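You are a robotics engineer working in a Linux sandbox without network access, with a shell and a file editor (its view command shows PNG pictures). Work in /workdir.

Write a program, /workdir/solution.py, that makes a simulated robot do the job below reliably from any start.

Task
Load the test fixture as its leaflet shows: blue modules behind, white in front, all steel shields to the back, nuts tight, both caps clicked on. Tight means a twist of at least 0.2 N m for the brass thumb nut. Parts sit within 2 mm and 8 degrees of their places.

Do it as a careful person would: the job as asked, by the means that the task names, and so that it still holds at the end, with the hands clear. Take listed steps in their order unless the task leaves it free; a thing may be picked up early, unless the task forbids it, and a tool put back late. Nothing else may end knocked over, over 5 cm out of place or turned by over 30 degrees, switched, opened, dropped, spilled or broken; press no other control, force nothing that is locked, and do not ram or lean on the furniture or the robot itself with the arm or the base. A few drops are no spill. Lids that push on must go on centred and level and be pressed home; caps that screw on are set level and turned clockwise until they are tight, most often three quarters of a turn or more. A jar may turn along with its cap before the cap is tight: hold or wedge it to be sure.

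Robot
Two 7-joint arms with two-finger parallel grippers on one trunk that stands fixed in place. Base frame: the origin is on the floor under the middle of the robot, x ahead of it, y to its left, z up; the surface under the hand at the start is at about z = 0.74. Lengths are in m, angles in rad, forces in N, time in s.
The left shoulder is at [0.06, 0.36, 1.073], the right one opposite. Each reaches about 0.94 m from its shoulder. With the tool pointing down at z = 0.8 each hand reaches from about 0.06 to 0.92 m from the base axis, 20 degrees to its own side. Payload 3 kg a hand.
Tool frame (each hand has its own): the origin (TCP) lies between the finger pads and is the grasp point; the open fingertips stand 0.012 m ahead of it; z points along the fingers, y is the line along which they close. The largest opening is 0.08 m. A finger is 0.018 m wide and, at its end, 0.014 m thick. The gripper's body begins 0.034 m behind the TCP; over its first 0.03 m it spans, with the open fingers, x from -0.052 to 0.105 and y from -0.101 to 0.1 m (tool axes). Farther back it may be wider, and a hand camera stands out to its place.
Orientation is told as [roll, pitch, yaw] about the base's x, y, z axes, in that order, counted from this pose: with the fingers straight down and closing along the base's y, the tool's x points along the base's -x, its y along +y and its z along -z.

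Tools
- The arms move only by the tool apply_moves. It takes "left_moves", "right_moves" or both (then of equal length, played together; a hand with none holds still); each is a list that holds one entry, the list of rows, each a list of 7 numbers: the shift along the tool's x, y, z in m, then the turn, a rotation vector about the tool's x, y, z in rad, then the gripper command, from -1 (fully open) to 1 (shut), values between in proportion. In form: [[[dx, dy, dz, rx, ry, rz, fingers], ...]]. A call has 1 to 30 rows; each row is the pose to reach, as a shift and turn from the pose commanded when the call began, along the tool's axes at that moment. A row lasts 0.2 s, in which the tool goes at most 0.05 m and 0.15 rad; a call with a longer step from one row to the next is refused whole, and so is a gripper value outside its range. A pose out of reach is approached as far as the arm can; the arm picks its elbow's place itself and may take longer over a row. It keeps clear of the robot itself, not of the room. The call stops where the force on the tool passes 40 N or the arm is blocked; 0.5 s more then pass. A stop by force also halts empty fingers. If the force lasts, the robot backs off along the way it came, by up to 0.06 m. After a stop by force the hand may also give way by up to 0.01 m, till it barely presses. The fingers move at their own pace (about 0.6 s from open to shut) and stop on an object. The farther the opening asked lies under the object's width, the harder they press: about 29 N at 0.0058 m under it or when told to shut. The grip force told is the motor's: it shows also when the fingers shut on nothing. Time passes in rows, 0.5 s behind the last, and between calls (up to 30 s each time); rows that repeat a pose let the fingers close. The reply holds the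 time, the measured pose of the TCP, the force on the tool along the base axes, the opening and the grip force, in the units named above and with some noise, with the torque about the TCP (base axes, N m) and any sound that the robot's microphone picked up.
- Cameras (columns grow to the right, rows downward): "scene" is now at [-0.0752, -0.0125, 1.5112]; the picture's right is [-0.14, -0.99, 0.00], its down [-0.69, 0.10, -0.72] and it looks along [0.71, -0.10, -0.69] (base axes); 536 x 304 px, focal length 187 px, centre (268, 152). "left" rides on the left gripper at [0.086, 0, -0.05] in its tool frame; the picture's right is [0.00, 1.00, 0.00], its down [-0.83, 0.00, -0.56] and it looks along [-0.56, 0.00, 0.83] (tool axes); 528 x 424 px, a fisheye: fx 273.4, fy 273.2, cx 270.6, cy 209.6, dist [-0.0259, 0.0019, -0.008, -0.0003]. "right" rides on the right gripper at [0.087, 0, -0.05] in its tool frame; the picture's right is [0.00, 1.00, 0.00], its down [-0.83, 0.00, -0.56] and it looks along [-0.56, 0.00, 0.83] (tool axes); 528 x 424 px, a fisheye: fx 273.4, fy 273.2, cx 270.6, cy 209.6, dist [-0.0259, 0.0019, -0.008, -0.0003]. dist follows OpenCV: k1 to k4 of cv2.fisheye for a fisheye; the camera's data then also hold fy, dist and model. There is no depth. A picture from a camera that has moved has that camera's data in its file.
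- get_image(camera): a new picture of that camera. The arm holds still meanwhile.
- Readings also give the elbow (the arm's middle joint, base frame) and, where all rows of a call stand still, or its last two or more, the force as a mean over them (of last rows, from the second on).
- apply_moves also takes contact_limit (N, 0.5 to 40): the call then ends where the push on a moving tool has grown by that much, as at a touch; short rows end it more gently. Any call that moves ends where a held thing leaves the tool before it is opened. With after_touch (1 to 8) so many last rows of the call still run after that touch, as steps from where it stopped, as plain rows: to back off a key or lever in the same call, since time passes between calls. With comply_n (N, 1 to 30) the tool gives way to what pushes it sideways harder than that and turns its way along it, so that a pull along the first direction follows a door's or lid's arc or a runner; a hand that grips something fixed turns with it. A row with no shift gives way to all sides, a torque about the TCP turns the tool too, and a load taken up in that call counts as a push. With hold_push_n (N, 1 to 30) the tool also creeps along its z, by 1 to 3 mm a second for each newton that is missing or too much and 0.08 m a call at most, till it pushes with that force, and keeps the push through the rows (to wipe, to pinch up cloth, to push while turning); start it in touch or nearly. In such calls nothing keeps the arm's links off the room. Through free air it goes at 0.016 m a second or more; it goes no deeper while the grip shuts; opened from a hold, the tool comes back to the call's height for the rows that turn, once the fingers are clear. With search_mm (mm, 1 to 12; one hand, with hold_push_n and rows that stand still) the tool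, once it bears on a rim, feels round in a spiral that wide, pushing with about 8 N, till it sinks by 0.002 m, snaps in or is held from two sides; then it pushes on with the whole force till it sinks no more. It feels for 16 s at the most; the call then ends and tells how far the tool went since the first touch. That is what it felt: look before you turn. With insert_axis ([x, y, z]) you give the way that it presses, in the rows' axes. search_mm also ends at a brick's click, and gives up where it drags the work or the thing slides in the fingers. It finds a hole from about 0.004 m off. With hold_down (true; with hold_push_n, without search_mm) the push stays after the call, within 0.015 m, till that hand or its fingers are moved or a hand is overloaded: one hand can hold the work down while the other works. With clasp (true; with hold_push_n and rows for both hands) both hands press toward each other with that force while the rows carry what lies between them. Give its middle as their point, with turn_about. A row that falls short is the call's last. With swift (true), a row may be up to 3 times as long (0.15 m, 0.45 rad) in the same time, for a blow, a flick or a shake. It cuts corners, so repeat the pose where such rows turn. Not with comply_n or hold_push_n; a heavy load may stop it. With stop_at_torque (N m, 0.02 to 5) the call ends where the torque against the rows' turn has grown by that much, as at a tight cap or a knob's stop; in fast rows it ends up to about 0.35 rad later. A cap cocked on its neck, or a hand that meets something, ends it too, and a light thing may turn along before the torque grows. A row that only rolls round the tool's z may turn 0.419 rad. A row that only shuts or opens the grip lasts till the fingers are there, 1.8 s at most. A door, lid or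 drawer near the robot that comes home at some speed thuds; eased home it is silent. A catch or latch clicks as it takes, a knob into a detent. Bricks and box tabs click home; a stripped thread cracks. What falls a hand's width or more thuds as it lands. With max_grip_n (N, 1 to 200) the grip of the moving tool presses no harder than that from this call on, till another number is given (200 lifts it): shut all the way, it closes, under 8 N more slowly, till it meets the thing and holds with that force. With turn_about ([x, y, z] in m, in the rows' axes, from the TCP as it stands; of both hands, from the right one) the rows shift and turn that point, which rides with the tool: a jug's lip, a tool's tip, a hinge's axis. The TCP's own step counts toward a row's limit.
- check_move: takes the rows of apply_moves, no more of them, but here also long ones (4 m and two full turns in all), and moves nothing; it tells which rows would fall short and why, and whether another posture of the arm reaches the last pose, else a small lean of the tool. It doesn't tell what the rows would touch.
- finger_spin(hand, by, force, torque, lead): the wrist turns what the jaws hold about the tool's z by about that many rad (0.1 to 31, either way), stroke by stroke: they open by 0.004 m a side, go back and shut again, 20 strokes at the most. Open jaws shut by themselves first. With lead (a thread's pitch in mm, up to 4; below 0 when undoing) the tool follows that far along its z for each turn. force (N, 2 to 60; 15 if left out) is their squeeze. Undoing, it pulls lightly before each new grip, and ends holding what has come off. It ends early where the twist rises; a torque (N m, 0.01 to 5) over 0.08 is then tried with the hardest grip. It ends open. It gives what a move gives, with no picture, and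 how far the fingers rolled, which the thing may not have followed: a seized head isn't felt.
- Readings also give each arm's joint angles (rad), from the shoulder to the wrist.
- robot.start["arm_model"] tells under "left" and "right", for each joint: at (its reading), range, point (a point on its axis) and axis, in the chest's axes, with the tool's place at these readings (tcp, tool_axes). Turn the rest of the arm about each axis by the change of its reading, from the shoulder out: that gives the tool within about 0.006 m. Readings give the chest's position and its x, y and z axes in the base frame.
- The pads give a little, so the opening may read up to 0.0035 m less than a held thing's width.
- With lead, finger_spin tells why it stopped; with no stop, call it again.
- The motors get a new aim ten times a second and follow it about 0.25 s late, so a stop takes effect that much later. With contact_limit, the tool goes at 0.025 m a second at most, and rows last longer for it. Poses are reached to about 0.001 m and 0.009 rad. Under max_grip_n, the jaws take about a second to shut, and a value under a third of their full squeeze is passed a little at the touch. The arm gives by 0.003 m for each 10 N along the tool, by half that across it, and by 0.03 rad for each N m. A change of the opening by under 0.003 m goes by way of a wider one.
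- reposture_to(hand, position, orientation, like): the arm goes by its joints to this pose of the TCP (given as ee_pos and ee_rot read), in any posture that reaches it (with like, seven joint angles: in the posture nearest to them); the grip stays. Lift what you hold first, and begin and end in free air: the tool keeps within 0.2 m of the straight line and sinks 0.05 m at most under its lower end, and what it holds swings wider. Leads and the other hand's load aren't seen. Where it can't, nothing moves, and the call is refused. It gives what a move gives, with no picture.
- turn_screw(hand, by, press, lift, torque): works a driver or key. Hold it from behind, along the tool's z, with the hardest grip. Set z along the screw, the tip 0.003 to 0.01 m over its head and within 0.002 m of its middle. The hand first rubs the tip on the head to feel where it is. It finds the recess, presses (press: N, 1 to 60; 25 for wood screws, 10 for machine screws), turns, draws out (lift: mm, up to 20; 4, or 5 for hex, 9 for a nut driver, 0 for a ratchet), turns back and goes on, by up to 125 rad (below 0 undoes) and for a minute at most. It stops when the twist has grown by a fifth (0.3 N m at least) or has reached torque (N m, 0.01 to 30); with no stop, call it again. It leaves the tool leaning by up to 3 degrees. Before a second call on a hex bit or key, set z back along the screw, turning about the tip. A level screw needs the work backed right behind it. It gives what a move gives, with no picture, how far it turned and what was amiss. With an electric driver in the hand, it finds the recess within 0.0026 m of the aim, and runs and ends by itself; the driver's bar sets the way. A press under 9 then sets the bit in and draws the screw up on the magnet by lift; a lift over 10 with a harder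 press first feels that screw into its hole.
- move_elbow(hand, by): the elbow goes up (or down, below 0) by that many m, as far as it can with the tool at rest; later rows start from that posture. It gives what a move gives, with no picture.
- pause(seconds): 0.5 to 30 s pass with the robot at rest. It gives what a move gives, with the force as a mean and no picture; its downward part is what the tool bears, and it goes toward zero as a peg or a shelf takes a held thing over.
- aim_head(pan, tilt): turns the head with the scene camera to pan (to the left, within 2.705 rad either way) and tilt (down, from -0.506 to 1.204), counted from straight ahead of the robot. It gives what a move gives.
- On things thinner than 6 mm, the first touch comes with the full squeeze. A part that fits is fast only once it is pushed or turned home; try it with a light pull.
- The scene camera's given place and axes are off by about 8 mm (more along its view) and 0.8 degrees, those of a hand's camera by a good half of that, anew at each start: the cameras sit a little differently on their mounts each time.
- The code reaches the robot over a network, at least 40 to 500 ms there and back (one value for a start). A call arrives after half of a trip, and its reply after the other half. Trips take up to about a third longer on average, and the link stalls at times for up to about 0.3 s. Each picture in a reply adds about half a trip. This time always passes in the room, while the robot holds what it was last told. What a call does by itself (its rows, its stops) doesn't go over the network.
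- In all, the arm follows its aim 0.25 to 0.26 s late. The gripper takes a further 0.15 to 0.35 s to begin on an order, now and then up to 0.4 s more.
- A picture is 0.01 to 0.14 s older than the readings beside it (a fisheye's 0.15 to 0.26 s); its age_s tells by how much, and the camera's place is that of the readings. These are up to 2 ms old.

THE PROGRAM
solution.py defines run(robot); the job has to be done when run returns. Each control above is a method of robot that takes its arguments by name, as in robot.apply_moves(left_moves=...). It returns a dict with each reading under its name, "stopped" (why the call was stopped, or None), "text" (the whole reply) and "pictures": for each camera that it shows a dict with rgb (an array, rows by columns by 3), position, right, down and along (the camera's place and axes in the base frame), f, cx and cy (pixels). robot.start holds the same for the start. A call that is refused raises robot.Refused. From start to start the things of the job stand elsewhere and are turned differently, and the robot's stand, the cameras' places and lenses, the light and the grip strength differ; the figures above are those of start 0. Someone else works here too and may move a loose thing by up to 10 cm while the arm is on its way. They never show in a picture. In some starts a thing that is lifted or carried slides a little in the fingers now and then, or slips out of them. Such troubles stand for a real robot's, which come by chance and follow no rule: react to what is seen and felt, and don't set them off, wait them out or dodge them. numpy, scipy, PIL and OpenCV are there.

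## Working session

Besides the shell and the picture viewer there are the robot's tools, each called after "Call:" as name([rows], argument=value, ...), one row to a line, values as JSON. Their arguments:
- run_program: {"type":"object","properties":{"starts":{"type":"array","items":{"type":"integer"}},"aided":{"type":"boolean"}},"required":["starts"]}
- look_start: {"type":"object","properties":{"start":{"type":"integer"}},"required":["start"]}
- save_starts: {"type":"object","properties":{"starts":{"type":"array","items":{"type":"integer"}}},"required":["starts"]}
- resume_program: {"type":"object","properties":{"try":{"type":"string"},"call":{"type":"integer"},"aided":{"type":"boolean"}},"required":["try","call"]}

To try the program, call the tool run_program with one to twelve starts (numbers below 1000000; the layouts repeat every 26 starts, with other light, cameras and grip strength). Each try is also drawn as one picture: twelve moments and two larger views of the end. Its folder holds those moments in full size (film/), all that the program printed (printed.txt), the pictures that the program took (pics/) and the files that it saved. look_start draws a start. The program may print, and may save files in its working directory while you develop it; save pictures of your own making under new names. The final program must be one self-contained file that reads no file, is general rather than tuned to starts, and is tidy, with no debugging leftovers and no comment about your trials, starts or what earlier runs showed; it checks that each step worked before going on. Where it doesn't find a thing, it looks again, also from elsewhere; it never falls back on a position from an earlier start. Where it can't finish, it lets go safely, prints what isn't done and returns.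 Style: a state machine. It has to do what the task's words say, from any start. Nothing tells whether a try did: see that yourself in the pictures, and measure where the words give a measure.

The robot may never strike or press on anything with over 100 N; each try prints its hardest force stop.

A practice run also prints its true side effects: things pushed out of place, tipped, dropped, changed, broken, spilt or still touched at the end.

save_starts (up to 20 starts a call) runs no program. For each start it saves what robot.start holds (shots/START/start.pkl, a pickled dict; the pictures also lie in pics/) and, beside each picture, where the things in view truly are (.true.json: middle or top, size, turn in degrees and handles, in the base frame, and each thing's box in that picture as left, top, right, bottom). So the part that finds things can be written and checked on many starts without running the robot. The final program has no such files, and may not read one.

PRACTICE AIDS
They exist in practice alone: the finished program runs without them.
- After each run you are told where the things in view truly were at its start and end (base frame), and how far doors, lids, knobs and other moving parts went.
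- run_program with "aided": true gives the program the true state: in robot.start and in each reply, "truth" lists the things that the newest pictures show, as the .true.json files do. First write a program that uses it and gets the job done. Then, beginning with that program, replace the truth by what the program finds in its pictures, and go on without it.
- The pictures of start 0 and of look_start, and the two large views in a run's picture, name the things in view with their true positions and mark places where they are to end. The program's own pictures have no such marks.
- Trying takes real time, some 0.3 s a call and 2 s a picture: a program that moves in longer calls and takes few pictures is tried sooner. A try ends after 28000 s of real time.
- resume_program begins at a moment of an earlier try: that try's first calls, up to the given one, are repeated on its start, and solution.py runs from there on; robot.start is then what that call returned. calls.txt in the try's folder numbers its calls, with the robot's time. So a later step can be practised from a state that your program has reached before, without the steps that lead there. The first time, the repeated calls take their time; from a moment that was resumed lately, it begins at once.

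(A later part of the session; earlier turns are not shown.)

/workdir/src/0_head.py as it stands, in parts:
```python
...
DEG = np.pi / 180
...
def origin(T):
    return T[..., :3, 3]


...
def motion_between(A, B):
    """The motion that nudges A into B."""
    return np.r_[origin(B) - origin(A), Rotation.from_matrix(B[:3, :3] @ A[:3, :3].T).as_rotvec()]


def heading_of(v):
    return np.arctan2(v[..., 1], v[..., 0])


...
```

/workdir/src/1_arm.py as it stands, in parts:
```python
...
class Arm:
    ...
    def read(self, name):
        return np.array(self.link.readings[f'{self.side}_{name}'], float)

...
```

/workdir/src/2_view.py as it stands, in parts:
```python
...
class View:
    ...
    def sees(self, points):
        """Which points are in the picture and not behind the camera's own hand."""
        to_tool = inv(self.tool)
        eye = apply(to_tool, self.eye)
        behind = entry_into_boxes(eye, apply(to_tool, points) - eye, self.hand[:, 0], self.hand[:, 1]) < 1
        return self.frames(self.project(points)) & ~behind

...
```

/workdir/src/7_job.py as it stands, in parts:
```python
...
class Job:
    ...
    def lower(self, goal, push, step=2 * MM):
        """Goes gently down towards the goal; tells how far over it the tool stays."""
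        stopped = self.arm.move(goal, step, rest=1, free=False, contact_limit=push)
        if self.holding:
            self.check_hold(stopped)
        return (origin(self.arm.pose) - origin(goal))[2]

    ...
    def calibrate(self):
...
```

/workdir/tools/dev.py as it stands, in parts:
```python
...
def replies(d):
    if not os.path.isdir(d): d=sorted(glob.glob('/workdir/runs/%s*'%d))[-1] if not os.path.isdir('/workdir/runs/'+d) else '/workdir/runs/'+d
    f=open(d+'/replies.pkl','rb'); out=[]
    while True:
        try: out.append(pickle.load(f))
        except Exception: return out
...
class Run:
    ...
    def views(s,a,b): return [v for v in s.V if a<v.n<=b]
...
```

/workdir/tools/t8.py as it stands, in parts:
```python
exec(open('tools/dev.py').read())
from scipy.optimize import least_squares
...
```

View /workdir/runs/025_start0/film.png

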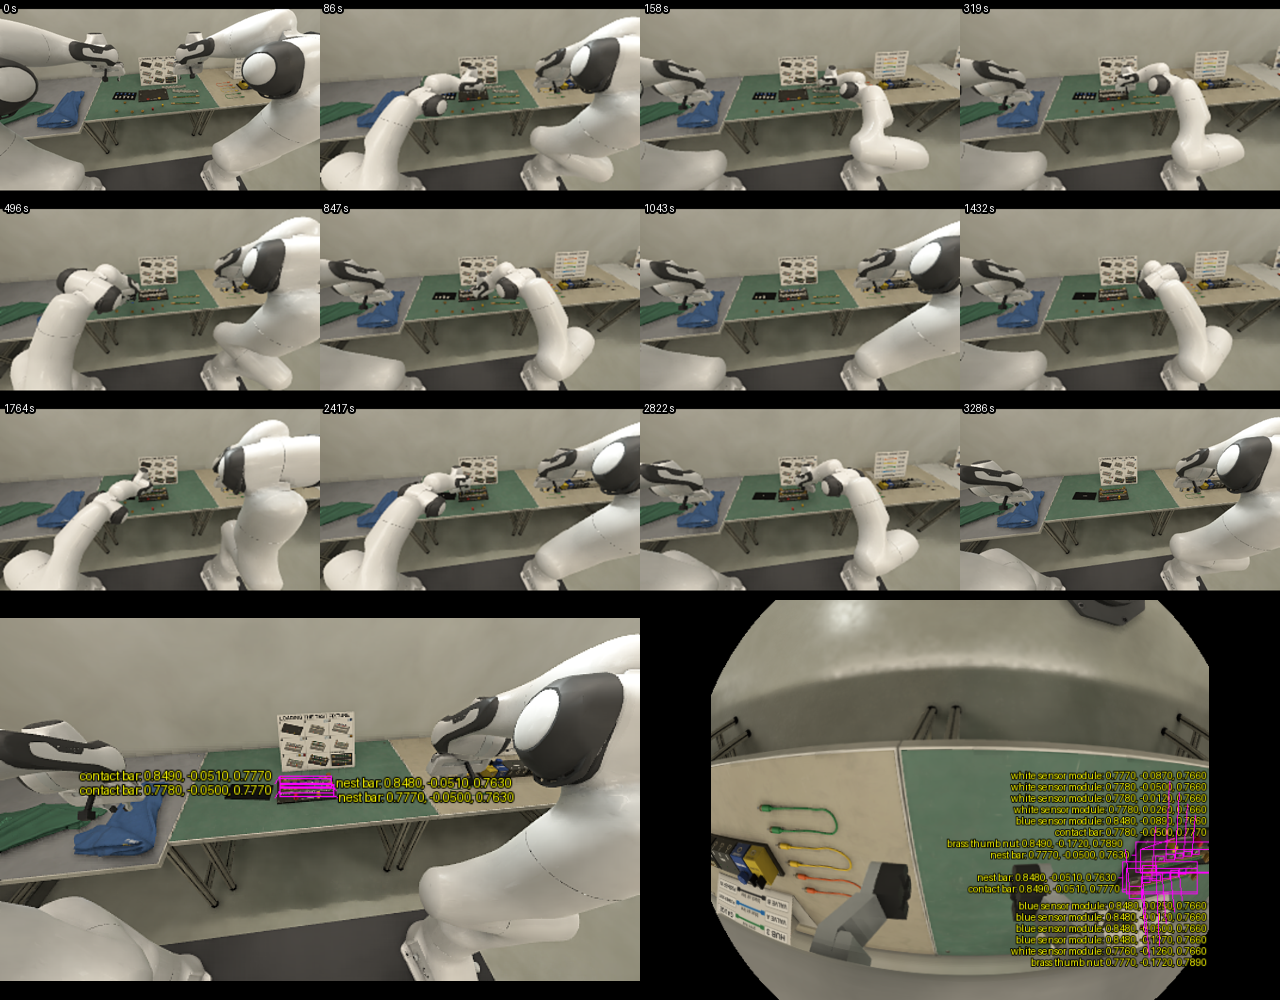

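```bash
cd /workdir && ls -l --time-style=+%T runs/025_*/pics/000_left.png runs/025_*/film.png | awk '{print $6,$7}'; cat > tools/t7.py <<'E'
exec(open('tools/dev.py').read())
np.set_printoptions(precision=1)
for d in ('025_start1','025_start0'):
    R=Run(d); P=replies(R.dir); n=[x[0] for x in R.S if x[1]=='survey'][0]
    for a in R.A.values():
        m=a.mount; F,q=calibrate(R.F,[v for v in R.views(0,n) if v.arm is a and v.sees(origin(R.F))],[a]); print(a.side,origin(F)*1e3,round(heading_of(F[:3,0])*1e3,1),round(q,2),motion_between(m,a.mount)*1e3); a.mount=m
    for (n,name,st),nx in zip(R.S,R.S[1:]):
        if name=='insert' and st['loose'][st['part']][0] in('BLUE','WHITE'):
            c=st['carry']; T=c['target']@c['grasp']; s=c['arm']
            print(n,s[0],'pickyaw %.0f'%(heading_of(st['loose'][st['part']][1][:3,0])/DEG),*[(np.array(P[i][2][s+'_ee_pos'])-origin(T))*1e3 for i in range(n+1,nx[0]+1) if 'contact_limit' in P[i][1]])
for i in (70,71,72,73,117,118,119,120,669,670,1326):
    n,kw,r=P[i]
    for s in('left','right'):
        if s+'_moves' in kw: print(i,s,len(kw[s+'_moves'][0]),r[s+'_ee_pos'],r[s+'_ee_rot'],np.array(r[s+'_joint angles']),r[s+'_elbow'])
E
python3 tools/t7.py; grep -h tighten runs/025_start[10]/log.txt | awk 'NF>11' | cut -c1-140; grep -B2 "does not sit" runs/025_start[01]/log.txt -h | cut -c1-150
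```

```text
00:00:00 runs/025_start0/film.png
00:00:00 runs/025_start0/pics/000_left.png
00:00:00 runs/025_start1/film.png
00:00:00 runs/025_start1/pics/000_left.png
00:00:00 runs/025_start2/film.png
00:00:00 runs/025_start2/pics/000_left.png
left [733.8 -50.1 753.7] -0.3 0.78 [-0.   0.2 -0.2  0.4  0.8 -0.6]
right [733.5 -50.9 753.6] -1.7 0.74 [ 0.2  0.3 -0.2  2.  -1.8  0.4]
136 r pickyaw -90 [-0.   0.1 -0.7]
170 r pickyaw -90 [0.1 0.2 1.2]
204 r pickyaw -90 [0.2 0.2 2.1] [2.5 0.5 3.8] [0.4 0.7 2.7] [2.  1.9 3.6] [ 2.5 -0.4  3.7]
229 r pickyaw -90 [1.7 0.6 3.5] [3.5 1.4 3.2] [1.  1.1 3.2] [3.2 2.2 3.3] [3.1 0.1 3.2]
289 r pickyaw -90 [-0.1  0.4  0.1]
324 r pickyaw 0 [-0.   0.5 -0.2]
358 l pickyaw 0 [ 0.7 -0.  -0.1]
391 r pickyaw 90 [-1.1  0.3 -0.5]
425 r pickyaw 1 [ 0.2 -0.1 -0.8]
473 r pickyaw 90 [ 0.   0.  -0.6]
521 r pickyaw 90 [-0.5  0.5 -0.2]
553 l pickyaw 90 [-0.4 -0.1 -0.8]
584 l pickyaw 119 [-0.5 -0.   1.2]
left [733.  -51.  754.1] 0.2 0.72 [ 0.2 -0.1  0.1 -0.9 -1.2  0.2]
right [732.7 -50.5 753.8] 0.5 0.79 [-0.1 -0.   0.1  0.3  0.7 -0.4]
176 r pickyaw 0 [-0.2  0.1 -0.3]
209 r pickyaw 0 [-1.7  0.4  3.7] [0.5 0.  0. ]
314 r pickyaw 60 [-0.5  0.2 -0.6]
348 r pickyaw -30 [ 0.7  0.4 -0.5]
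370 l pickyaw -9 [ 0.4 -0.5 -0.1]
448 r pickyaw 90 [-0.8 -0.4 -0.1]
495 r pickyaw 90 [-0.2  0.7 -0.5]
528 r pickyaw 90 [-0.2 -0.5 -0.6]
561 r pickyaw 91 [-0.1 -0.2 -0.3]
628 r pickyaw 91 [-0.1 -0.1 -0.1]
70 right 11 [0.8962, -0.4106, 0.7875] [0.003, -0.347, -0.009] [-0.3  1.2  0.4  1.  -0.5  0.6  0.1] [0.3782, -0.4184, 1.1038]
72 right 8 [0.8966, -0.4113, 0.7632] [0.003, -0.347, -0.009] [-0.3  1.3  0.3  0.9 -0.4  0.6  0.1] [0.3824, -0.4141, 1.0813]
73 right 2 [0.8963, -0.4114, 0.764] [0.002, -0.349, -0.017] [-0.3  1.3  0.3  0.9 -0.4  0.6  0.1] [0.3808, -0.4148, 1.082]
117 right 11 [0.792, -0.5738, 0.7868] [0.002, 0.0, -0.173] [-0.5  1.1  0.3  1.1 -0.3  1.   0. ] [0.3509, -0.4829, 1.1482]
119 right 8 [0.7926, -0.5739, 0.7617] [0.002, 0.0, -0.173] [-0.5  1.1  0.3  1.1 -0.3  0.9  0. ] [0.3537, -0.4803, 1.1317]
120 right 2 [0.7926, -0.5738, 0.7617] [0.002, 0.0, -0.171] [-0.5  1.1  0.3  1.1 -0.3  0.9  0. ] [0.3537, -0.4803, 1.1317]
669 left 22 [0.8078, 0.1161, 0.8981] [0.002, -0.208, -1.046] [ 0.2  0.9  0.1  1.2  0.   0.9 -0.8] [0.348, 0.2911, 1.2124]
1326 right 25 [0.5027, -0.5595, 0.9934] [0.005, 0.003, 0.004] [ 0.3 -0.1 -0.7  2.4 -0.1  0.9 -0.4] [0.1028, -0.4041, 1.3947]
    tighten left 108 turns 6.7 17 -2 -1 -7 -3 -1 6 19 21 27 17 13 12 10 5 6 1 -11 -2 16 28 25 20 21 13 11 15
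    tighten right 150 turns 6.3 6 8 13 15 -0 2 -5 -5 -7 9 9 19 16 23 27 22 22 15 19 4 5 3 4 -3 -4 3 15
    tighten left 282 turns 6.3 8 8 8 14 16 14 28 21 21 16 25 10 12 7 3 1 -6 -16 13 29 28 18 16 14 13 9 4
    tighten right 282 turns 7.0 11 15 3 1 -9 -14 4 18 8 10 22 25 21 18 23 9 13 6 0 0 1 -10 -6 15 24 24 19
    tighten left 105 turns 6.2 22 23 13 5 -0 -7 -9 3 18 26 20 17 30 32 16 29 20 12 12 13 -3 -2 -6 -7 17 18 34
    tighten right 150 turns 6.3 2 11 16 18 5 9 5 -3 -6 -6 8 12 20 22 5 16 28 23 8 11 22 11 8 0 1 -6 -29
    tighten left 282 turns 6.2 7 4 7 10 14 12 13 15 23 29 29 19 15 16 18 8 10 -1 -3 -5 -17 7 35
    tighten right 282 turns 6.2 9 1 9 13 16 4 -4 5 3 -10 6 13 14 18 20 25 27 28 20 23 17 11 6 2 1 -9 -7
  #1756-1760 t3241 c0 insert short=0.4
  #1760-1764 t3247 c0 check match=[0.7, 0.55, 2.47] at [ 733.  -105.2  766.6] yaw -0.1 tilt 4.1
right yellow cap: the part does not sit in its place
--
  #391-395 t794 c0 insert short=-0.5
  #395-399 t800 c1 check match=[0.77, 1.28, 2.84] at [ 777.9 -126.5  765.7] yaw -2.3 tilt 7.9 TRUE[-1.9  0.5  0.3] y0 t0
no. 1 white module: the part does not sit in its place
```

```bash
cd /workdir; ls; wc -l src/*; cat src/0_head.py src/1_arm.py
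```

```text
cal0.npy
cal0i.npy
pics
runs
shots
solution.py
src
start0
tools
view
  127 src/0_head.py
  146 src/1_arm.py
   97 src/2_view.py
  278 src/3_shape.py
  134 src/4_kinds.py
  184 src/5_search.py
  177 src/6_plan.py
  384 src/7_job.py
 1527 total
"""Loads the test fixture: two nest bars, ten modules, two contact bars, four nuts, two caps.

A state machine (class Job) finds the fixture and calibrates both hand cameras on it. Then it takes the
leaflet's steps in their order: look at a part, plan a grasp, pick, carry, set down, check. A part that one
grasp cannot bring home is set down on the table and taken anew. Lengths are in m and angles in rad.
"""
import itertools

import cv2
import numpy as np
from scipy import ndimage
from scipy.spatial.transform import Rotation

MM = 1e-3
DEG = np.pi / 180
X, Y, Z = np.eye(3)
RANDOM = np.random.default_rng(0)

TABLE_Z = .74
PLATE_HEIGHT = 14 * MM

# The fixture's own frame lies on the plate, midway between the terminals: x to the back, y to the left.
TERMINAL_Y = 55 * MM
FRONT_ROW, BACK_ROW = 44.2 * MM, 116.2 * MM
STUD_Y = 122 * MM
STUD_HEIGHT = 41 * MM
POCKETS_Y = np.arange(-2, 3) * 38 * MM
LENS_X = -4       # mm from a module's middle; its shield is on the other side


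class Trouble(Exception):
    """A step went wrong in a way that a fresh look may put right."""


class CannotFinish(Exception):
    """The job cannot go on."""


# ------------------------------------------------------------------------------------------- geometry

def norm(v):
    return np.linalg.norm(v, axis=-1)


def unit(v):
    return v / np.maximum(norm(v), 1e-12)[..., None]


def dot(a, b):
    return (a * b).sum(-1)


def wrap(angle):
    return (angle + np.pi) % (2 * np.pi) - np.pi


def pose(position=(0, 0, 0), turn=(0, 0, 0)):
    """4 x 4 poses from positions and rotation vectors."""
    position, turn = np.broadcast_arrays(position, turn)
    T = np.zeros((*turn.shape[:-1], 4, 4))
    T[..., :3, :3] = Rotation.from_rotvec(turn.reshape(-1, 3).astype(float)).as_matrix().reshape(*turn.shape, 3)
    T[..., :3, 3], T[..., 3, 3] = position, 1
    return T


def origin(T):
    return T[..., :3, 3]


def apply(T, points):
    return np.asarray(points) @ np.swapaxes(T[..., :3, :3], -1, -2) + (origin(T) if T.ndim == 2 else origin(T)[..., None, :])


def shifted(T, by):
    shift = np.zeros((*np.shape(by)[:-1], 4, 4))
    shift[..., :3, 3] = by
    return T + shift


def nudged(T, motion):
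    """T shifted by motion[:3] and turned about its own origin by motion[3:], both in base axes."""
    return pose(origin(T) + motion[..., :3], motion[..., 3:]) @ shifted(T, -origin(T))


def motion_between(A, B):
    """The motion that nudges A into B."""
    return np.r_[origin(B) - origin(A), Rotation.from_matrix(B[:3, :3] @ A[:3, :3].T).as_rotvec()]


def heading_of(v):
    return np.arctan2(v[..., 1], v[..., 0])


def tilt_of(T):
    return np.arccos(np.clip(T[..., 2, 2], -1, 1))


def turns(degrees):
    """Poses turned about the vertical."""
    return pose(turn=np.array(degrees)[..., None] * DEG * Z)


def tool_pose(position, heading=0., pitch=0., roll=0.):
    """Fingers down with the camera facing along heading; pitch leans the fingertips that way."""
    return pose(position, heading * Z) @ pose(turn=-pitch * Y) @ pose(turn=roll * X) @ pose(turn=np.pi * Y)


def grid(*axes):
    return np.stack(np.meshgrid(*axes, indexing='ij'), -1)


def fill_boxes(boxes, spacing):
    """Points throughout some axis-aligned boxes, each given by its low and high corner."""
    blocks = [grid(*[np.linspace(a, b, int((b - a) / spacing) + 2) for a, b in box.T]) for box in boxes]
    return np.concatenate([block.reshape(-1, 3) for block in blocks])


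def entry_into_boxes(eye, rays, low, high):
    """How many ray lengths from the eye each ray enters the first of some axis-aligned boxes."""
    eye, inverse = eye[..., None, :], 1 / np.where(abs(rays) < 1e-9, 1e-9, rays)[..., None, :]
    a, b = (low - eye) * inverse, (high - eye) * inverse
    near, far = np.minimum(a, b).max(-1), np.maximum(a, b).min(-1)
    return np.where((near < far) & (near > 0), near, np.inf).min(-1, initial=np.inf)


inv = np.linalg.inv


# ------------------------------------------------------------------------------------------- the arms

class Link:
    """Calls the robot and keeps its newest readings and all that it heard."""

    def __init__(self, robot):
        self.robot = robot
        self.readings = robot.start
        self.sounds = []
        self.stops = 0

    def call(self, control, **arguments):
        self.readings = getattr(self.robot, control)(**arguments)
        self.stops += bool(self.readings['stopped'])
        if self.readings.get('heard'):
            self.sounds.append(str(self.readings['heard']))
        return self.readings


class Arm:
    ARM_LENGTH, HAND_LENGTH, WRIST_OFFSET = .7194, .207, .088
    TWIST_RANGE = 150 * DEG
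    FULL_OPENING = .08
    SCATTER = np.diag([.7 * MM] * 3 + [.0035] * 3) ** 2       # of the poses reached about those commanded
    CAMERA, GAZE = np.array([.087, 0, -.05]), np.array([-.563, 0, .826])

    def __init__(self, link, side):
        self.link, self.side = link, side
        self.sign = 1 if side == 'left' else -1
        self.shoulder = np.array([.06, .36 * self.sign, 1.073])
        self.home = tool_pose([.5, .56 * self.sign, 1.])
        self.mount = np.eye(4)                # the camera's true pose, counted from its stated one
        self.balance = np.ones(3)             # colour gains that even out the camera's cast
        self.opening = self.FULL_OPENING
        self.aim = self.pose                  # the commanded pose, from which rows count, as reckoned
        self.doubt, self.stops = self.SCATTER, 0

    def read(self, name):
        return np.array(self.link.readings[f'{self.side}_{name}'], float)

    @property
    def pose(self):
        roll, pitch, yaw = self.read('ee_rot')
        return tool_pose(self.read('ee_pos'), yaw, -pitch, roll)

    @property
    def width(self):
        return float(self.read('width'))

    @property
    def force(self):
        return self.read('mean force' if f'{self.side}_mean force' in self.link.readings else 'wrist_force')

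    def slack(self, T):
        """How much farther than these poses the arm could stretch."""
        z = T[..., :3, 2]
        wrist = origin(T) - self.HAND_LENGTH * z - self.shoulder
        along = dot(wrist, z)
        return self.ARM_LENGTH - np.hypot(along, norm(wrist - along[..., None] * z) - self.WRIST_OFFSET)

    def wrist_axes(self, position, z):
        """The tool's x and y with the last joint in the middle of its range."""
        forearm = unit((position - self.HAND_LENGTH * z - self.shoulder) * [1, 1, 0]) - .3 * Z
        x = unit(dot(forearm, z)[..., None] * z - forearm)
        x = unit(x + self.sign * np.cross(z, x))
        return x, np.cross(z, x)

    def twist(self, T):
        """How far these poses take the last joint from the middle of its range."""
        x, y = self.wrist_axes(origin(T), T[..., :3, 2])
        return np.arctan2(dot(T[..., :3, 0], y), dot(T[..., :3, 0], x))

    def reaches(self, T, slack=5 * MM):
        outward = unit((origin(T) - self.shoulder) * [1, 1, 0])
        return (self.slack(T) > slack) & (abs(self.twist(T)) < self.TWIST_RANGE) & (dot(T[..., :3, 2], outward) > -.45)

    def way(self, start, goal, step=.04):
        """Poses on the straight line to the goal, the wrist turning the way round that its joint allows."""
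        twists = self.twist(start), self.twist(goal)
        lean = np.arccos(np.clip(start[:3, 2] @ goal[:3, 2], -1, 1))
        count = max(norm(origin(goal) - origin(start)) / step, (abs(twists[1] - twists[0]) + 1.3 * lean) / .1)
        poses = []
        for t in np.linspace(0, 1, int(count) + 2)[1:]:
            T = (1 - t) * start + t * goal
            z, twist = unit(T[:3, 2]), (1 - t) * twists[0] + t * twists[1]
            x, y = self.wrist_axes(origin(T), z)
            x = x * np.cos(twist) + y * np.sin(twist)
            T[:3, :3] = np.stack([x, np.cross(z, x), z], 1)
            poses.append(T)
        return poses

    def follow(self, poses, free=True, **options):
        """Moves through the poses; tells why it stopped early, or None. free: they end out of contact."""
        if self.stops != self.link.stops:
            self.doubt = self.doubt + self.SCATTER
        steps = [self.aim]
        for T in poses:
            last, motion = steps[-1], motion_between(steps[-1], T)
            count = int(max(norm(motion[:3]) / .047, norm(motion[3:]) / .142)) + 1
            steps += [nudged(last, motion * (i + 1) / count) for i in range(count)]
        for first in range(1, len(steps), 30):
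            batch = steps[first:first + 30]
            fingers = 1 - 2 * self.opening / self.FULL_OPENING
            rows = [[*motion_between(np.eye(4), inv(self.aim) @ T).tolist(), fingers] for T in batch]
            stopped = self.link.call('apply_moves', **{f'{self.side}_moves': [rows]}, **options)['stopped']
            self.reckon(batch[-1], stopped)
            if stopped:
                return stopped
        if free:
            error = motion_between(self.aim, self.pose)
            if norm(error[:3]) > 7 * MM or norm(error[3:]) > .035:
                self.aim, self.doubt = self.pose, 4 * self.SCATTER
                return 'it fell short'
            gain = self.doubt @ inv(self.doubt + self.SCATTER)
            self.aim, self.doubt = nudged(self.aim, gain @ error), self.doubt - gain @ self.doubt
        return None

    def reckon(self, goal, stopped):
        """Keeps track of the commanded pose and its covariance. A stop may reset the command of either hand."""
        line = origin(goal) - origin(self.aim)
        lever = np.eye(6)
        lever[:3, 3:] = np.cross(line, np.eye(3))
        self.aim, self.doubt = goal, lever @ self.doubt @ lever.T + .003 * self.SCATTER
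        if stopped and "row's line" in stopped:
            self.aim = shifted(goal, unit(line) * (unit(line) @ (origin(self.pose) - origin(goal))))
            self.doubt[:3, :3] += np.outer(unit(line), unit(line)) * MM ** 2
        elif stopped:
            self.aim, self.doubt = self.pose, self.SCATTER
        self.stops = self.link.stops

    def move(self, goal, step=.04, rest=0, **options):
        return self.follow(self.way(self.aim, goal, step) + [goal] * rest, **options)

    def grip(self, opening, **options):
        self.opening = float(np.clip(opening, 0, self.FULL_OPENING))
        self.follow([self.aim] * 2, free=False, **options)

    def viewpoint(self, target, distance, heading=0., pitch=0., roll=0.):
        """The tool pose from which the camera looks straight at the target."""
        T = tool_pose(target, heading, pitch, roll)
        return shifted(T, -T[:3, :3] @ (self.CAMERA + distance * self.GAZE))

    def picture(self):
        return View(self.link.robot.get_image(camera=self.side)['pictures'][self.side], self)
```

```bash
cd /workdir; cat src/4_kinds.py src/6_plan.py
```

```text
# ------------------------------------------------------------------------------------------- the parts and their grasps

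def finger_points():
    """Points on the outside of both fingers with the gripper shut, and the way that each opens."""
    tip = fill_boxes(np.array([[(-9, 0, 12), (9, 13, 12)]]) * MM, 4.6 * MM)[::2]
    back = np.array([(x, y, z) for x in (-9, -3, 3, 9) for y, z in ((17, -4), (21, -14), (26, -26))]) * MM
    finger = np.r_[tip, back]
    return np.r_[finger, finger * [1, -1, 1]], np.repeat([Y, -Y], len(finger), 0)


def palm_points():
    """Points on the gripper's body, its camera and the wrist."""
    boxes = np.array([[(-20, -100, -60), (20, 100, -35)], [(30, -13, -80), (112, 13, -50)]]) * MM
    wrist = np.array([(*p, z) for p in circle(48)[::2] for z in (-110, -160)]) * MM
    return np.r_[fill_boxes(boxes * [1, 1, .5], 16 * MM) * [1, 1, 2], wrist]


(FINGERS, FINGER_WAYS), PALM = finger_points(), palm_points()
GRASP = np.dtype([('tool', float, (4, 4)), ('width', float), ('opening', float), ('cost', float), ('seats', bool)])


def fingers_at(opening):
    return FINGERS + FINGER_WAYS * np.asarray(opening)[..., None, None] / 2


def grasps_at(x, y, floor, headings, width, play=11, cost=0., seats=(), roll=0):
    """Grasps of a part at every pitch, the fingertips down to floor (mm and degrees, in the part's frame).

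    seats: the pitches, either way, at which the part can go into the fixture.
    """
    grasps = []
    for heading, pitch in itertools.product(headings, range(-45, 31, 5)):
        T = tool_pose((x * MM, y * MM, 0), heading * DEG, pitch * DEG, roll * DEG)
        T = shifted(T, -8 * MM * np.sin(roll * DEG) * turns(heading)[:3, 1])
        T = shifted(T, (floor * MM - apply(T, fingers_at((width + play) * MM))[:, 2].min()) * Z)
        grasps.append((T, width * MM, (width + play) * MM, cost + .3 * (pitch / 45) ** 2, abs(pitch) in seats))
    return grasps


def module_grasps():
    return (grasps_at(0, 0, 1.8, (0, 180), 14.4, seats=(20, 25, 30)) + grasps_at(0, 0, 4, (0, 180), 14.4, cost=.5)
            + grasps_at(0, 0, 1.8, (90, 270), 26, 10, .3) + grasps_at(0, 0, 4.4, (90, 270), 26, 8, .7))


def nut_grasps():
    around = range(0, 360, 20)
    return grasps_at(0, 0, 2.5, around, 25, 14, seats=range(26)) + grasps_at(0, 0, 8, around, 25, 9, .6)


def cap_grasps():
    around = range(0, 360, 20)
    return grasps_at(0, 0, 7, around, 17.2, 14, seats=(0, 5, 10)) + grasps_at(0, 0, 15.5, around, 17.2, 9, .6)


def nest_grasps():
    grasps = []
    for side in (-1, 1):
        grasps += grasps_at(0, side * STUD_Y / MM, 9.5, (0, 180), 24, 12, seats=range(31))
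        for x in (-10, 10):
            grasps += grasps_at(x, side * STUD_Y / MM, 9.5, (0, 180), 24, 12, .6)
    for y in (-57, -19, 19, 57):
        grasps += grasps_at(0, y, 1.8, (90, 270), 34, 12, abs(y) / 40)
    return grasps


def contact_grasps():
    grasps = []
    for side, y, roll in itertools.product((-1, 1), (19, 57, 95), (-10, 0, 10)):
        grasps += grasps_at(0, side * y, 1.6, (90, 270), 15.6, 11, y / 500 + abs(roll) / 40, range(16), roll)
    return grasps


def ring_around(points, gap):
    """Points round the outline of others, at their middle height."""
    low, high = points.min(0), points.max(0)
    ring = np.c_[circle(8) / abs(circle(8)).max(1, keepdims=True), np.zeros(len(circle(8)))]
    return (low + high) / 2 + ring * ((high - low) / 2 + gap)


class Kind:
    """A sort of part.

    seatings: the turns, in degrees, with which it fits its place. It goes in from entry mm over its place,
    aimed press mm under it, with a push of at most so many N.
    """

    def __init__(self, name, colour, shape, grasps, seatings, entry, press, push):
        self.name, self.colour, self.shape = name, colour, shape
        self.entry, self.press, self.push = entry * MM, press * MM, push
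        self.grasps, self.seatings = np.array(grasps, GRASP), turns(seatings)
        self.bounds = np.array([shape.boxes[:, 0].min(0), shape.boxes[:, 1].max(0)])
        self.middle, self.corners = self.bounds.mean(0), fill_boxes([self.bounds], 1.)
        self.cloud = fill_boxes([self.bounds], 10 * MM)
        self.is_bar, self.is_round = self.bounds[1, 1] > .1, len(seatings) > 2
        self.rolls_about = Y if self.is_bar else X
        rolled = [pose(turn=angle * DEG * self.rolls_about) for angle in range(0, 360 if len(seatings) == 1 else 270, 90)]
        self.rests = [shifted(T, -np.r_[apply(T, self.middle)[:2], apply(T, np.r_[self.corners, [0 * Z]])[:, 2].min()])
                      for T in rolled]

    def signs(self, rest):
        """Colours to be expected (weight over 0) or not at points in and round the part as it lies on this side."""
        body = apply(rest, self.corners)
        if self.name == 'contact bar':
            ends = apply(rest, grid([-5, 5], [-130, -112, -103, 103, 112, 130], [8]).reshape(-1, 3) * MM)
            board = apply(rest, grid([0], np.linspace(-90, 90, 10), [8]).reshape(-1, 3) * MM)
            return [('brass', ends, 1.), ('brass', ring_around(body, 7 * MM), -.6), ('table', board, -.3)]
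        reach = (self.bounds[1] - self.middle - 2.5 * MM) * [1, 1, .8]
        if self.is_round:
            core = np.c_[circle(1), np.tile([-1, 1], 6)]
        else:
            core = grid([-1, 1], np.linspace(-1, 1, 14), [0]) if self.is_bar else grid([-1, -.3, .3, 1], [-1, 1], [-1, 1])
        core = apply(rest, self.middle + reach * core.reshape(-1, 3))
        return [(self.colour, core, 1.), (self.colour, ring_around(body, 7 * MM)[::1 if self.is_bar else 2], -.6)]

    def turned_like(self, T, goal):
        """Of the poses in which the part looks just as in T, the one nearest to the goal."""
        return max(T @ self.seatings, key=lambda U: U[:3, 0] @ goal[:3, 0])

    def misfit(self, T, goal):
        """How far the part's corners at most lie beside and over their places at the goal."""
        offsets = apply(self.turned_like(T, goal), self.corners) - apply(goal, self.corners)
        return norm(offsets.mean(0)[:2]) if self.is_round else norm(offsets[:, :2]).max(), offsets[:, 2].max()


ANY_WAY = range(0, 360, 10)
NEST = Kind('nest bar', 'pale', nest_shape(), nest_grasps(), (0, 180), entry=45, press=1, push=18)
CONTACT = Kind('contact bar', 'brass', contact_shape(), contact_grasps(), (0, 180), entry=28, press=1.5, push=15)
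BLUE = Kind('blue module', 'blue', module_shape('blue'), module_grasps(), (0,), entry=6, press=.8, push=5)
WHITE = Kind('white module', 'pale', module_shape('pale'), module_grasps(), (0,), entry=6, press=.8, push=5)
NUT = Kind('thumb nut', 'brass', nut_shape(), nut_grasps(), ANY_WAY, entry=11, press=.5, push=7)
RED = Kind('red cap', 'red', cap_shape('red'), cap_grasps(), ANY_WAY, entry=18, press=4.5, push=22)
YELLOW = Kind('yellow cap', 'yellow', cap_shape('yellow'), cap_grasps(), ANY_WAY, entry=18, press=4.5, push=22)


# ------------------------------------------------------------------------------------------- planning

class Carry:
    """One arm takes a part with one grasp to a target: its place in the fixture (final) or a free spot."""

    def __init__(self, arm, grasp, target, final):
        self.arm, self.target, self.final = arm, target, final
        self.grasp, self.width, self.opening = grasp['tool'], grasp['width'], grasp['opening']


class Planner:
    """Chooses the next carry for a part that lies at start. The relief holds everything else."""
    MAX_LEAN = 47 * DEG

    def __init__(self, arms, relief, inset, kind, start, whim):
        self.arms, self.relief, self.inset, self.kind, self.start = arms, relief, inset, kind, start
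        self.whim = whim        # gives random extra costs, so that a second attempt differs from the first
        self.room = ndimage.distance_transform_edt(relief.heights < relief.table + 1 * MM) * Relief.CELL

    def costs(self, tools, grasps):
        """What each arm's use of each tool pose costs, in one row; infinite where it can't be used."""
        costs = np.full((len(self.arms), len(tools)), np.inf)
        reach = np.array([arm.reaches(tools) for arm in self.arms]) & (tools[:, 2, 2] < -np.cos(self.MAX_LEAN))
        usable = np.flatnonzero(reach.any(0))
        usable = usable[self.relief.admits(tools[usable], grasps['opening'][usable])]
        tools, grasps = tools[usable], grasps[usable]
        cramped = self.relief.depth(apply(tools, fingers_at(grasps['opening'])) + 5 * MM * Z, True) > 0
        for row, arm in enumerate(self.arms):
            strain = .4 * np.exp(-abs(arm.slack(tools)) / .01) + .2 * (arm.twist(tools) / arm.TWIST_RANGE) ** 2
            costs[row, usable] = np.where(reach[row, usable], grasps['cost'] + strain + .3 * cramped, np.inf)
        return costs.ravel()

    def free_poses(self, lying, towards):
        """Poses on the bare table for the part as it lies there, those least out of the way first."""
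        spots = np.insert(Relief.CELLS[::17, ::17][self.inset[::17, ::17] > .05], 2, self.relief.table, 1)
        spots = spots[np.argsort(norm(spots - origin(self.start)) + norm(spots - towards))]
        poses = (shifted(turns(range(0, 360, 30)), spots[:, None]) @ lying).reshape(-1, 4, 4)
        cells = Relief.index(apply(poses, self.kind.cloud))
        return poses[(self.room[cells].min(1) > (.012 if self.kind.is_bar else .024)) & (self.inset[cells].min(1) > .04)]

    def bring(self, goal):
        """The first carry of the cheapest chain of up to three that ends at the goal."""
        grasps, ends = self.kind.grasps, goal @ self.kind.seatings
        first = self.costs(self.start @ grasps['tool'], grasps)
        first += self.whim(len(first))
        last = np.array([self.costs(T @ grasps['tool'], grasps) for T in ends])
        last[:, ~np.tile(grasps['seats'], len(self.arms))] = np.inf
        spots, between, onward = self.free_poses(np.eye(4), origin(goal)), last[:0], last
        detours = 1.4 + np.arange(len(spots)) / 1000 - .1 * spots[:, :3, 0] @ (self.start[:3, 0] + goal[:3, 0])
        while (first + onward).min() > 3.5 + len(between) / 150 and len(between) < min(len(spots), 600):
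            between = np.r_[between, [self.costs(T @ grasps['tool'], grasps) for T in spots[len(between):][:75]]]
            for _ in range(2):
                from_spot = (between + onward.min(0)).min(1) + detours[:len(between)]
                onward = np.r_[last, between + from_spot[:, None]]
        if not np.isfinite(first + onward).any():
            return None
        target, arm, grasp = np.unravel_index((first + onward).argmin(), (len(onward), len(self.arms), len(grasps)))
        return Carry(self.arms[arm], grasps[grasp], np.r_[ends, spots][target], target < len(ends))

    def right(self):
        """A carry that sets a tipped part down so that it falls the right way up, or one side nearer to that."""
        kind, body = self.kind, apply(self.start, self.kind.corners)
        heading = heading_of(self.start[:3, :3] @ kind.rolls_about) + (0 if kind.is_bar else 90 * DEG)
        ground = pose([*body.mean(0)[:2], max(body[:, 2].min(), self.relief.support(body))], heading * Z)
        _, width, height = np.ptp(apply(inv(ground), body), axis=0) / MM
        headings = range(0, 360, 30 if kind.is_round and tilt_of(self.start) > 150 * DEG else 180)
        grasps = np.array([grasp for floor, cost in ((max(2, height / 2 - 9), 0), (max(4.4, height / 2 - 3), .6))
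                           for grasp in grasps_at(0, 0, floor, headings, width, cost=cost)], GRASP)
        grasps['tool'] = inv(self.start) @ ground @ grasps['tool']
        first = self.costs(self.start @ grasps['tool'], grasps)
        options = []
        for index, pitch, roll in itertools.product(np.flatnonzero(np.isfinite(first)), range(-45, 31, 15),
                                                    (-42, -28, 28, 42) if kind.is_bar else (0,)):
            grasp, tool = grasps[index % len(grasps)], tool_pose(0 * Z, 0., pitch * DEG, roll * DEG)
            lying = tool @ inv(grasp['tool'])
            foot = apply(lying, kind.corners)[:, 2].min()
            drop = max(0, foot + 3 * MM - apply(tool, np.r_[fingers_at(grasp['opening']), PALM])[:, 2].min())
            cost = first[index] + self.whim(None) + tilt_of(lying) / (10 * DEG) + drop / .025
            options.append((cost, index, shifted(lying, (drop - foot) * Z)))
        for _, index, lying in sorted(options, key=lambda option: option[0])[:40]:
            arm, grasp = divmod(index, len(grasps))
            targets = self.free_poses(lying, self.arms[arm].shoulder + .6 * X)[:900]
            costs = self.costs(targets @ grasps[grasp]['tool'], grasps[[grasp] * len(targets)]).reshape(len(self.arms), -1)[arm]
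            if np.isfinite(costs).any():
                return Carry(self.arms[arm], grasps[grasp], targets[(costs + np.arange(len(costs)) / 1000).argmin()], False)
        return None


def route(arm, goal, relief, load):
    """Poses that go straight up, pass over everything with the load (points in the tool's frame) and end over the goal."""
    poses = np.array([arm.aim] + arm.way(arm.aim, goal, step=.013))
    points = apply(poses, np.r_[fingers_at(arm.width), fingers_at(arm.opening), PALM, load])
    rise = np.maximum(relief.depth(points, True) + 12 * MM, relief.table + 28 * MM - points[..., 2].min(1))
    needed = ndimage.maximum_filter1d(poses[:, 2, 3] + np.maximum(rise, 0), 7)
    poses[:, 2, 3] = np.minimum(np.maximum.accumulate(needed), np.maximum.accumulate(needed[::-1])[::-1])
    lift = arm.way(arm.aim, poses[0], .012 if len(load) else .025) if rise[0] > 0 else []
    return lift + list(poses[:-1:3]) + [poses[-1]]


def viewpoints(arms, target, distance, relief, avoid):
    """An arm and two poses side by side from which it sees the target well, its hand clear of the points to avoid."""
    options = []
    for arm, heading, pitch, farther in itertools.product(arms, range(0, 360, 30), (-12, 0, 12, 24), (0, .025, .05, .09)):
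        T = arm.viewpoint(target, distance + farther, heading * DEG, pitch * DEG)
        pair = shifted(T, np.outer([-.36, .36], T[:3, 1]) * distance)
        if arm.reaches(pair, .015).all():
            cost = (.5 * (arm is not arms[0]) + .2 * abs(arm.twist(T) - arm.twist(arm.aim)) + abs(pitch) / 40 + farther / .08)
            options.append((cost, arm, sorted(pair, key=lambda U: norm(origin(U) - origin(arm.aim)))))
    for _, arm, pair in sorted(options, key=lambda option: option[0]):
        points = apply(np.array(pair), np.r_[fingers_at(arm.FULL_OPENING), PALM]).reshape(-1, 3)
        if relief.depth(points, True) < -12 * MM and (norm(points[::3, None] - avoid[::3]) > .07).all():
            return arm, pair
    raise Trouble('no camera gets near enough')


def nut_stroke(arms, seat, opening, relief):
    """An arm and the longest run of poses, 3 degrees apart, in which it turns a nut clockwise down onto its seat."""
    options = []
    for arm, pitch in itertools.product(arms, np.array([0, 6, 12, 16, 20, 23]) * DEG):
        tool = tool_pose(-5 * MM * np.tan(pitch) * X, 0., pitch)
        tool = shifted(tool, (4 * MM - apply(tool, FINGERS)[:, 2].min()) * Z)
        poses = shifted(turns(arm.twist(shifted(tool, seat)) / DEG + np.arange(140, -141, -3)) @ tool, seat)
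        runs, count = ndimage.label(arm.reaches(poses) & (relief.depth(apply(poses, PALM), True) < -5 * MM))
        options += [((runs == run).sum() - 25 * pitch, arm, poses[runs == run]) for run in range(1, count + 1)]
    if not options:
        raise CannotFinish('a stud is out of reach')
    return max(options, key=lambda option: option[0])[1:]


class Spanner:
    """Turns a nut with the fingers, stroke by stroke. The open fingers stand round the nut at the stroke's start."""
    STEP = 3 * DEG

    def __init__(self, arm, stroke, axis):
        self.arm, self.stroke, self.axis, self.turned = arm, list(stroke), axis, 0.

    def torque(self, readings):
        """The mean twist on the hand about the stud."""
        total = 0.
        for i in range(readings):
            if i:
                self.arm.follow([self.arm.aim], free=False)
            total += (self.arm.read('wrist_torque') + np.cross(origin(self.arm.pose) - self.axis, self.arm.force))[2]
        return total / readings

    def turn_back(self):
        reached = np.argmax([T[:3, 1] @ self.arm.pose[:3, 1] for T in self.stroke])
        self.turned += max(reached, 5) * self.STEP
        self.arm.grip(NUT_OPENING)
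        stopped = self.arm.follow(self.stroke[reached::-5] + self.stroke[:1] * 3)
        if stopped:
            raise Trouble(f'the hand stopped as it turned back: {stopped}')

    def run_down(self):
        """One quick stroke; tells whether the nut resisted."""
        self.arm.grip(0)
        if not 21 * MM < self.arm.width < 29 * MM:
            raise Trouble('the fingers do not find the nut')
        stopped = self.arm.follow(self.stroke[5::5] + self.stroke[-1:], free=False, stop_at_torque=.11)
        self.turn_back()
        return bool(stopped) or self.turned > 8 * 2 * np.pi

    def tighten(self):
        """One slow stroke up to the aimed torque, or till the fingers slip round; tells the greatest torque."""
        idle, torques = self.torque(5), []
        self.arm.grip(0)
        for T in self.stroke[1:28]:
            if self.arm.follow([T] * 2, free=False):
                break
            torques.append(self.torque(3) - idle)
            if torques[-1] > AIMED_TORQUE or (len(torques) >= 5 and max(torques) < .07):
                break
        self.torques = torques
        self.turn_back()
        return max(torques, default=0.)
```

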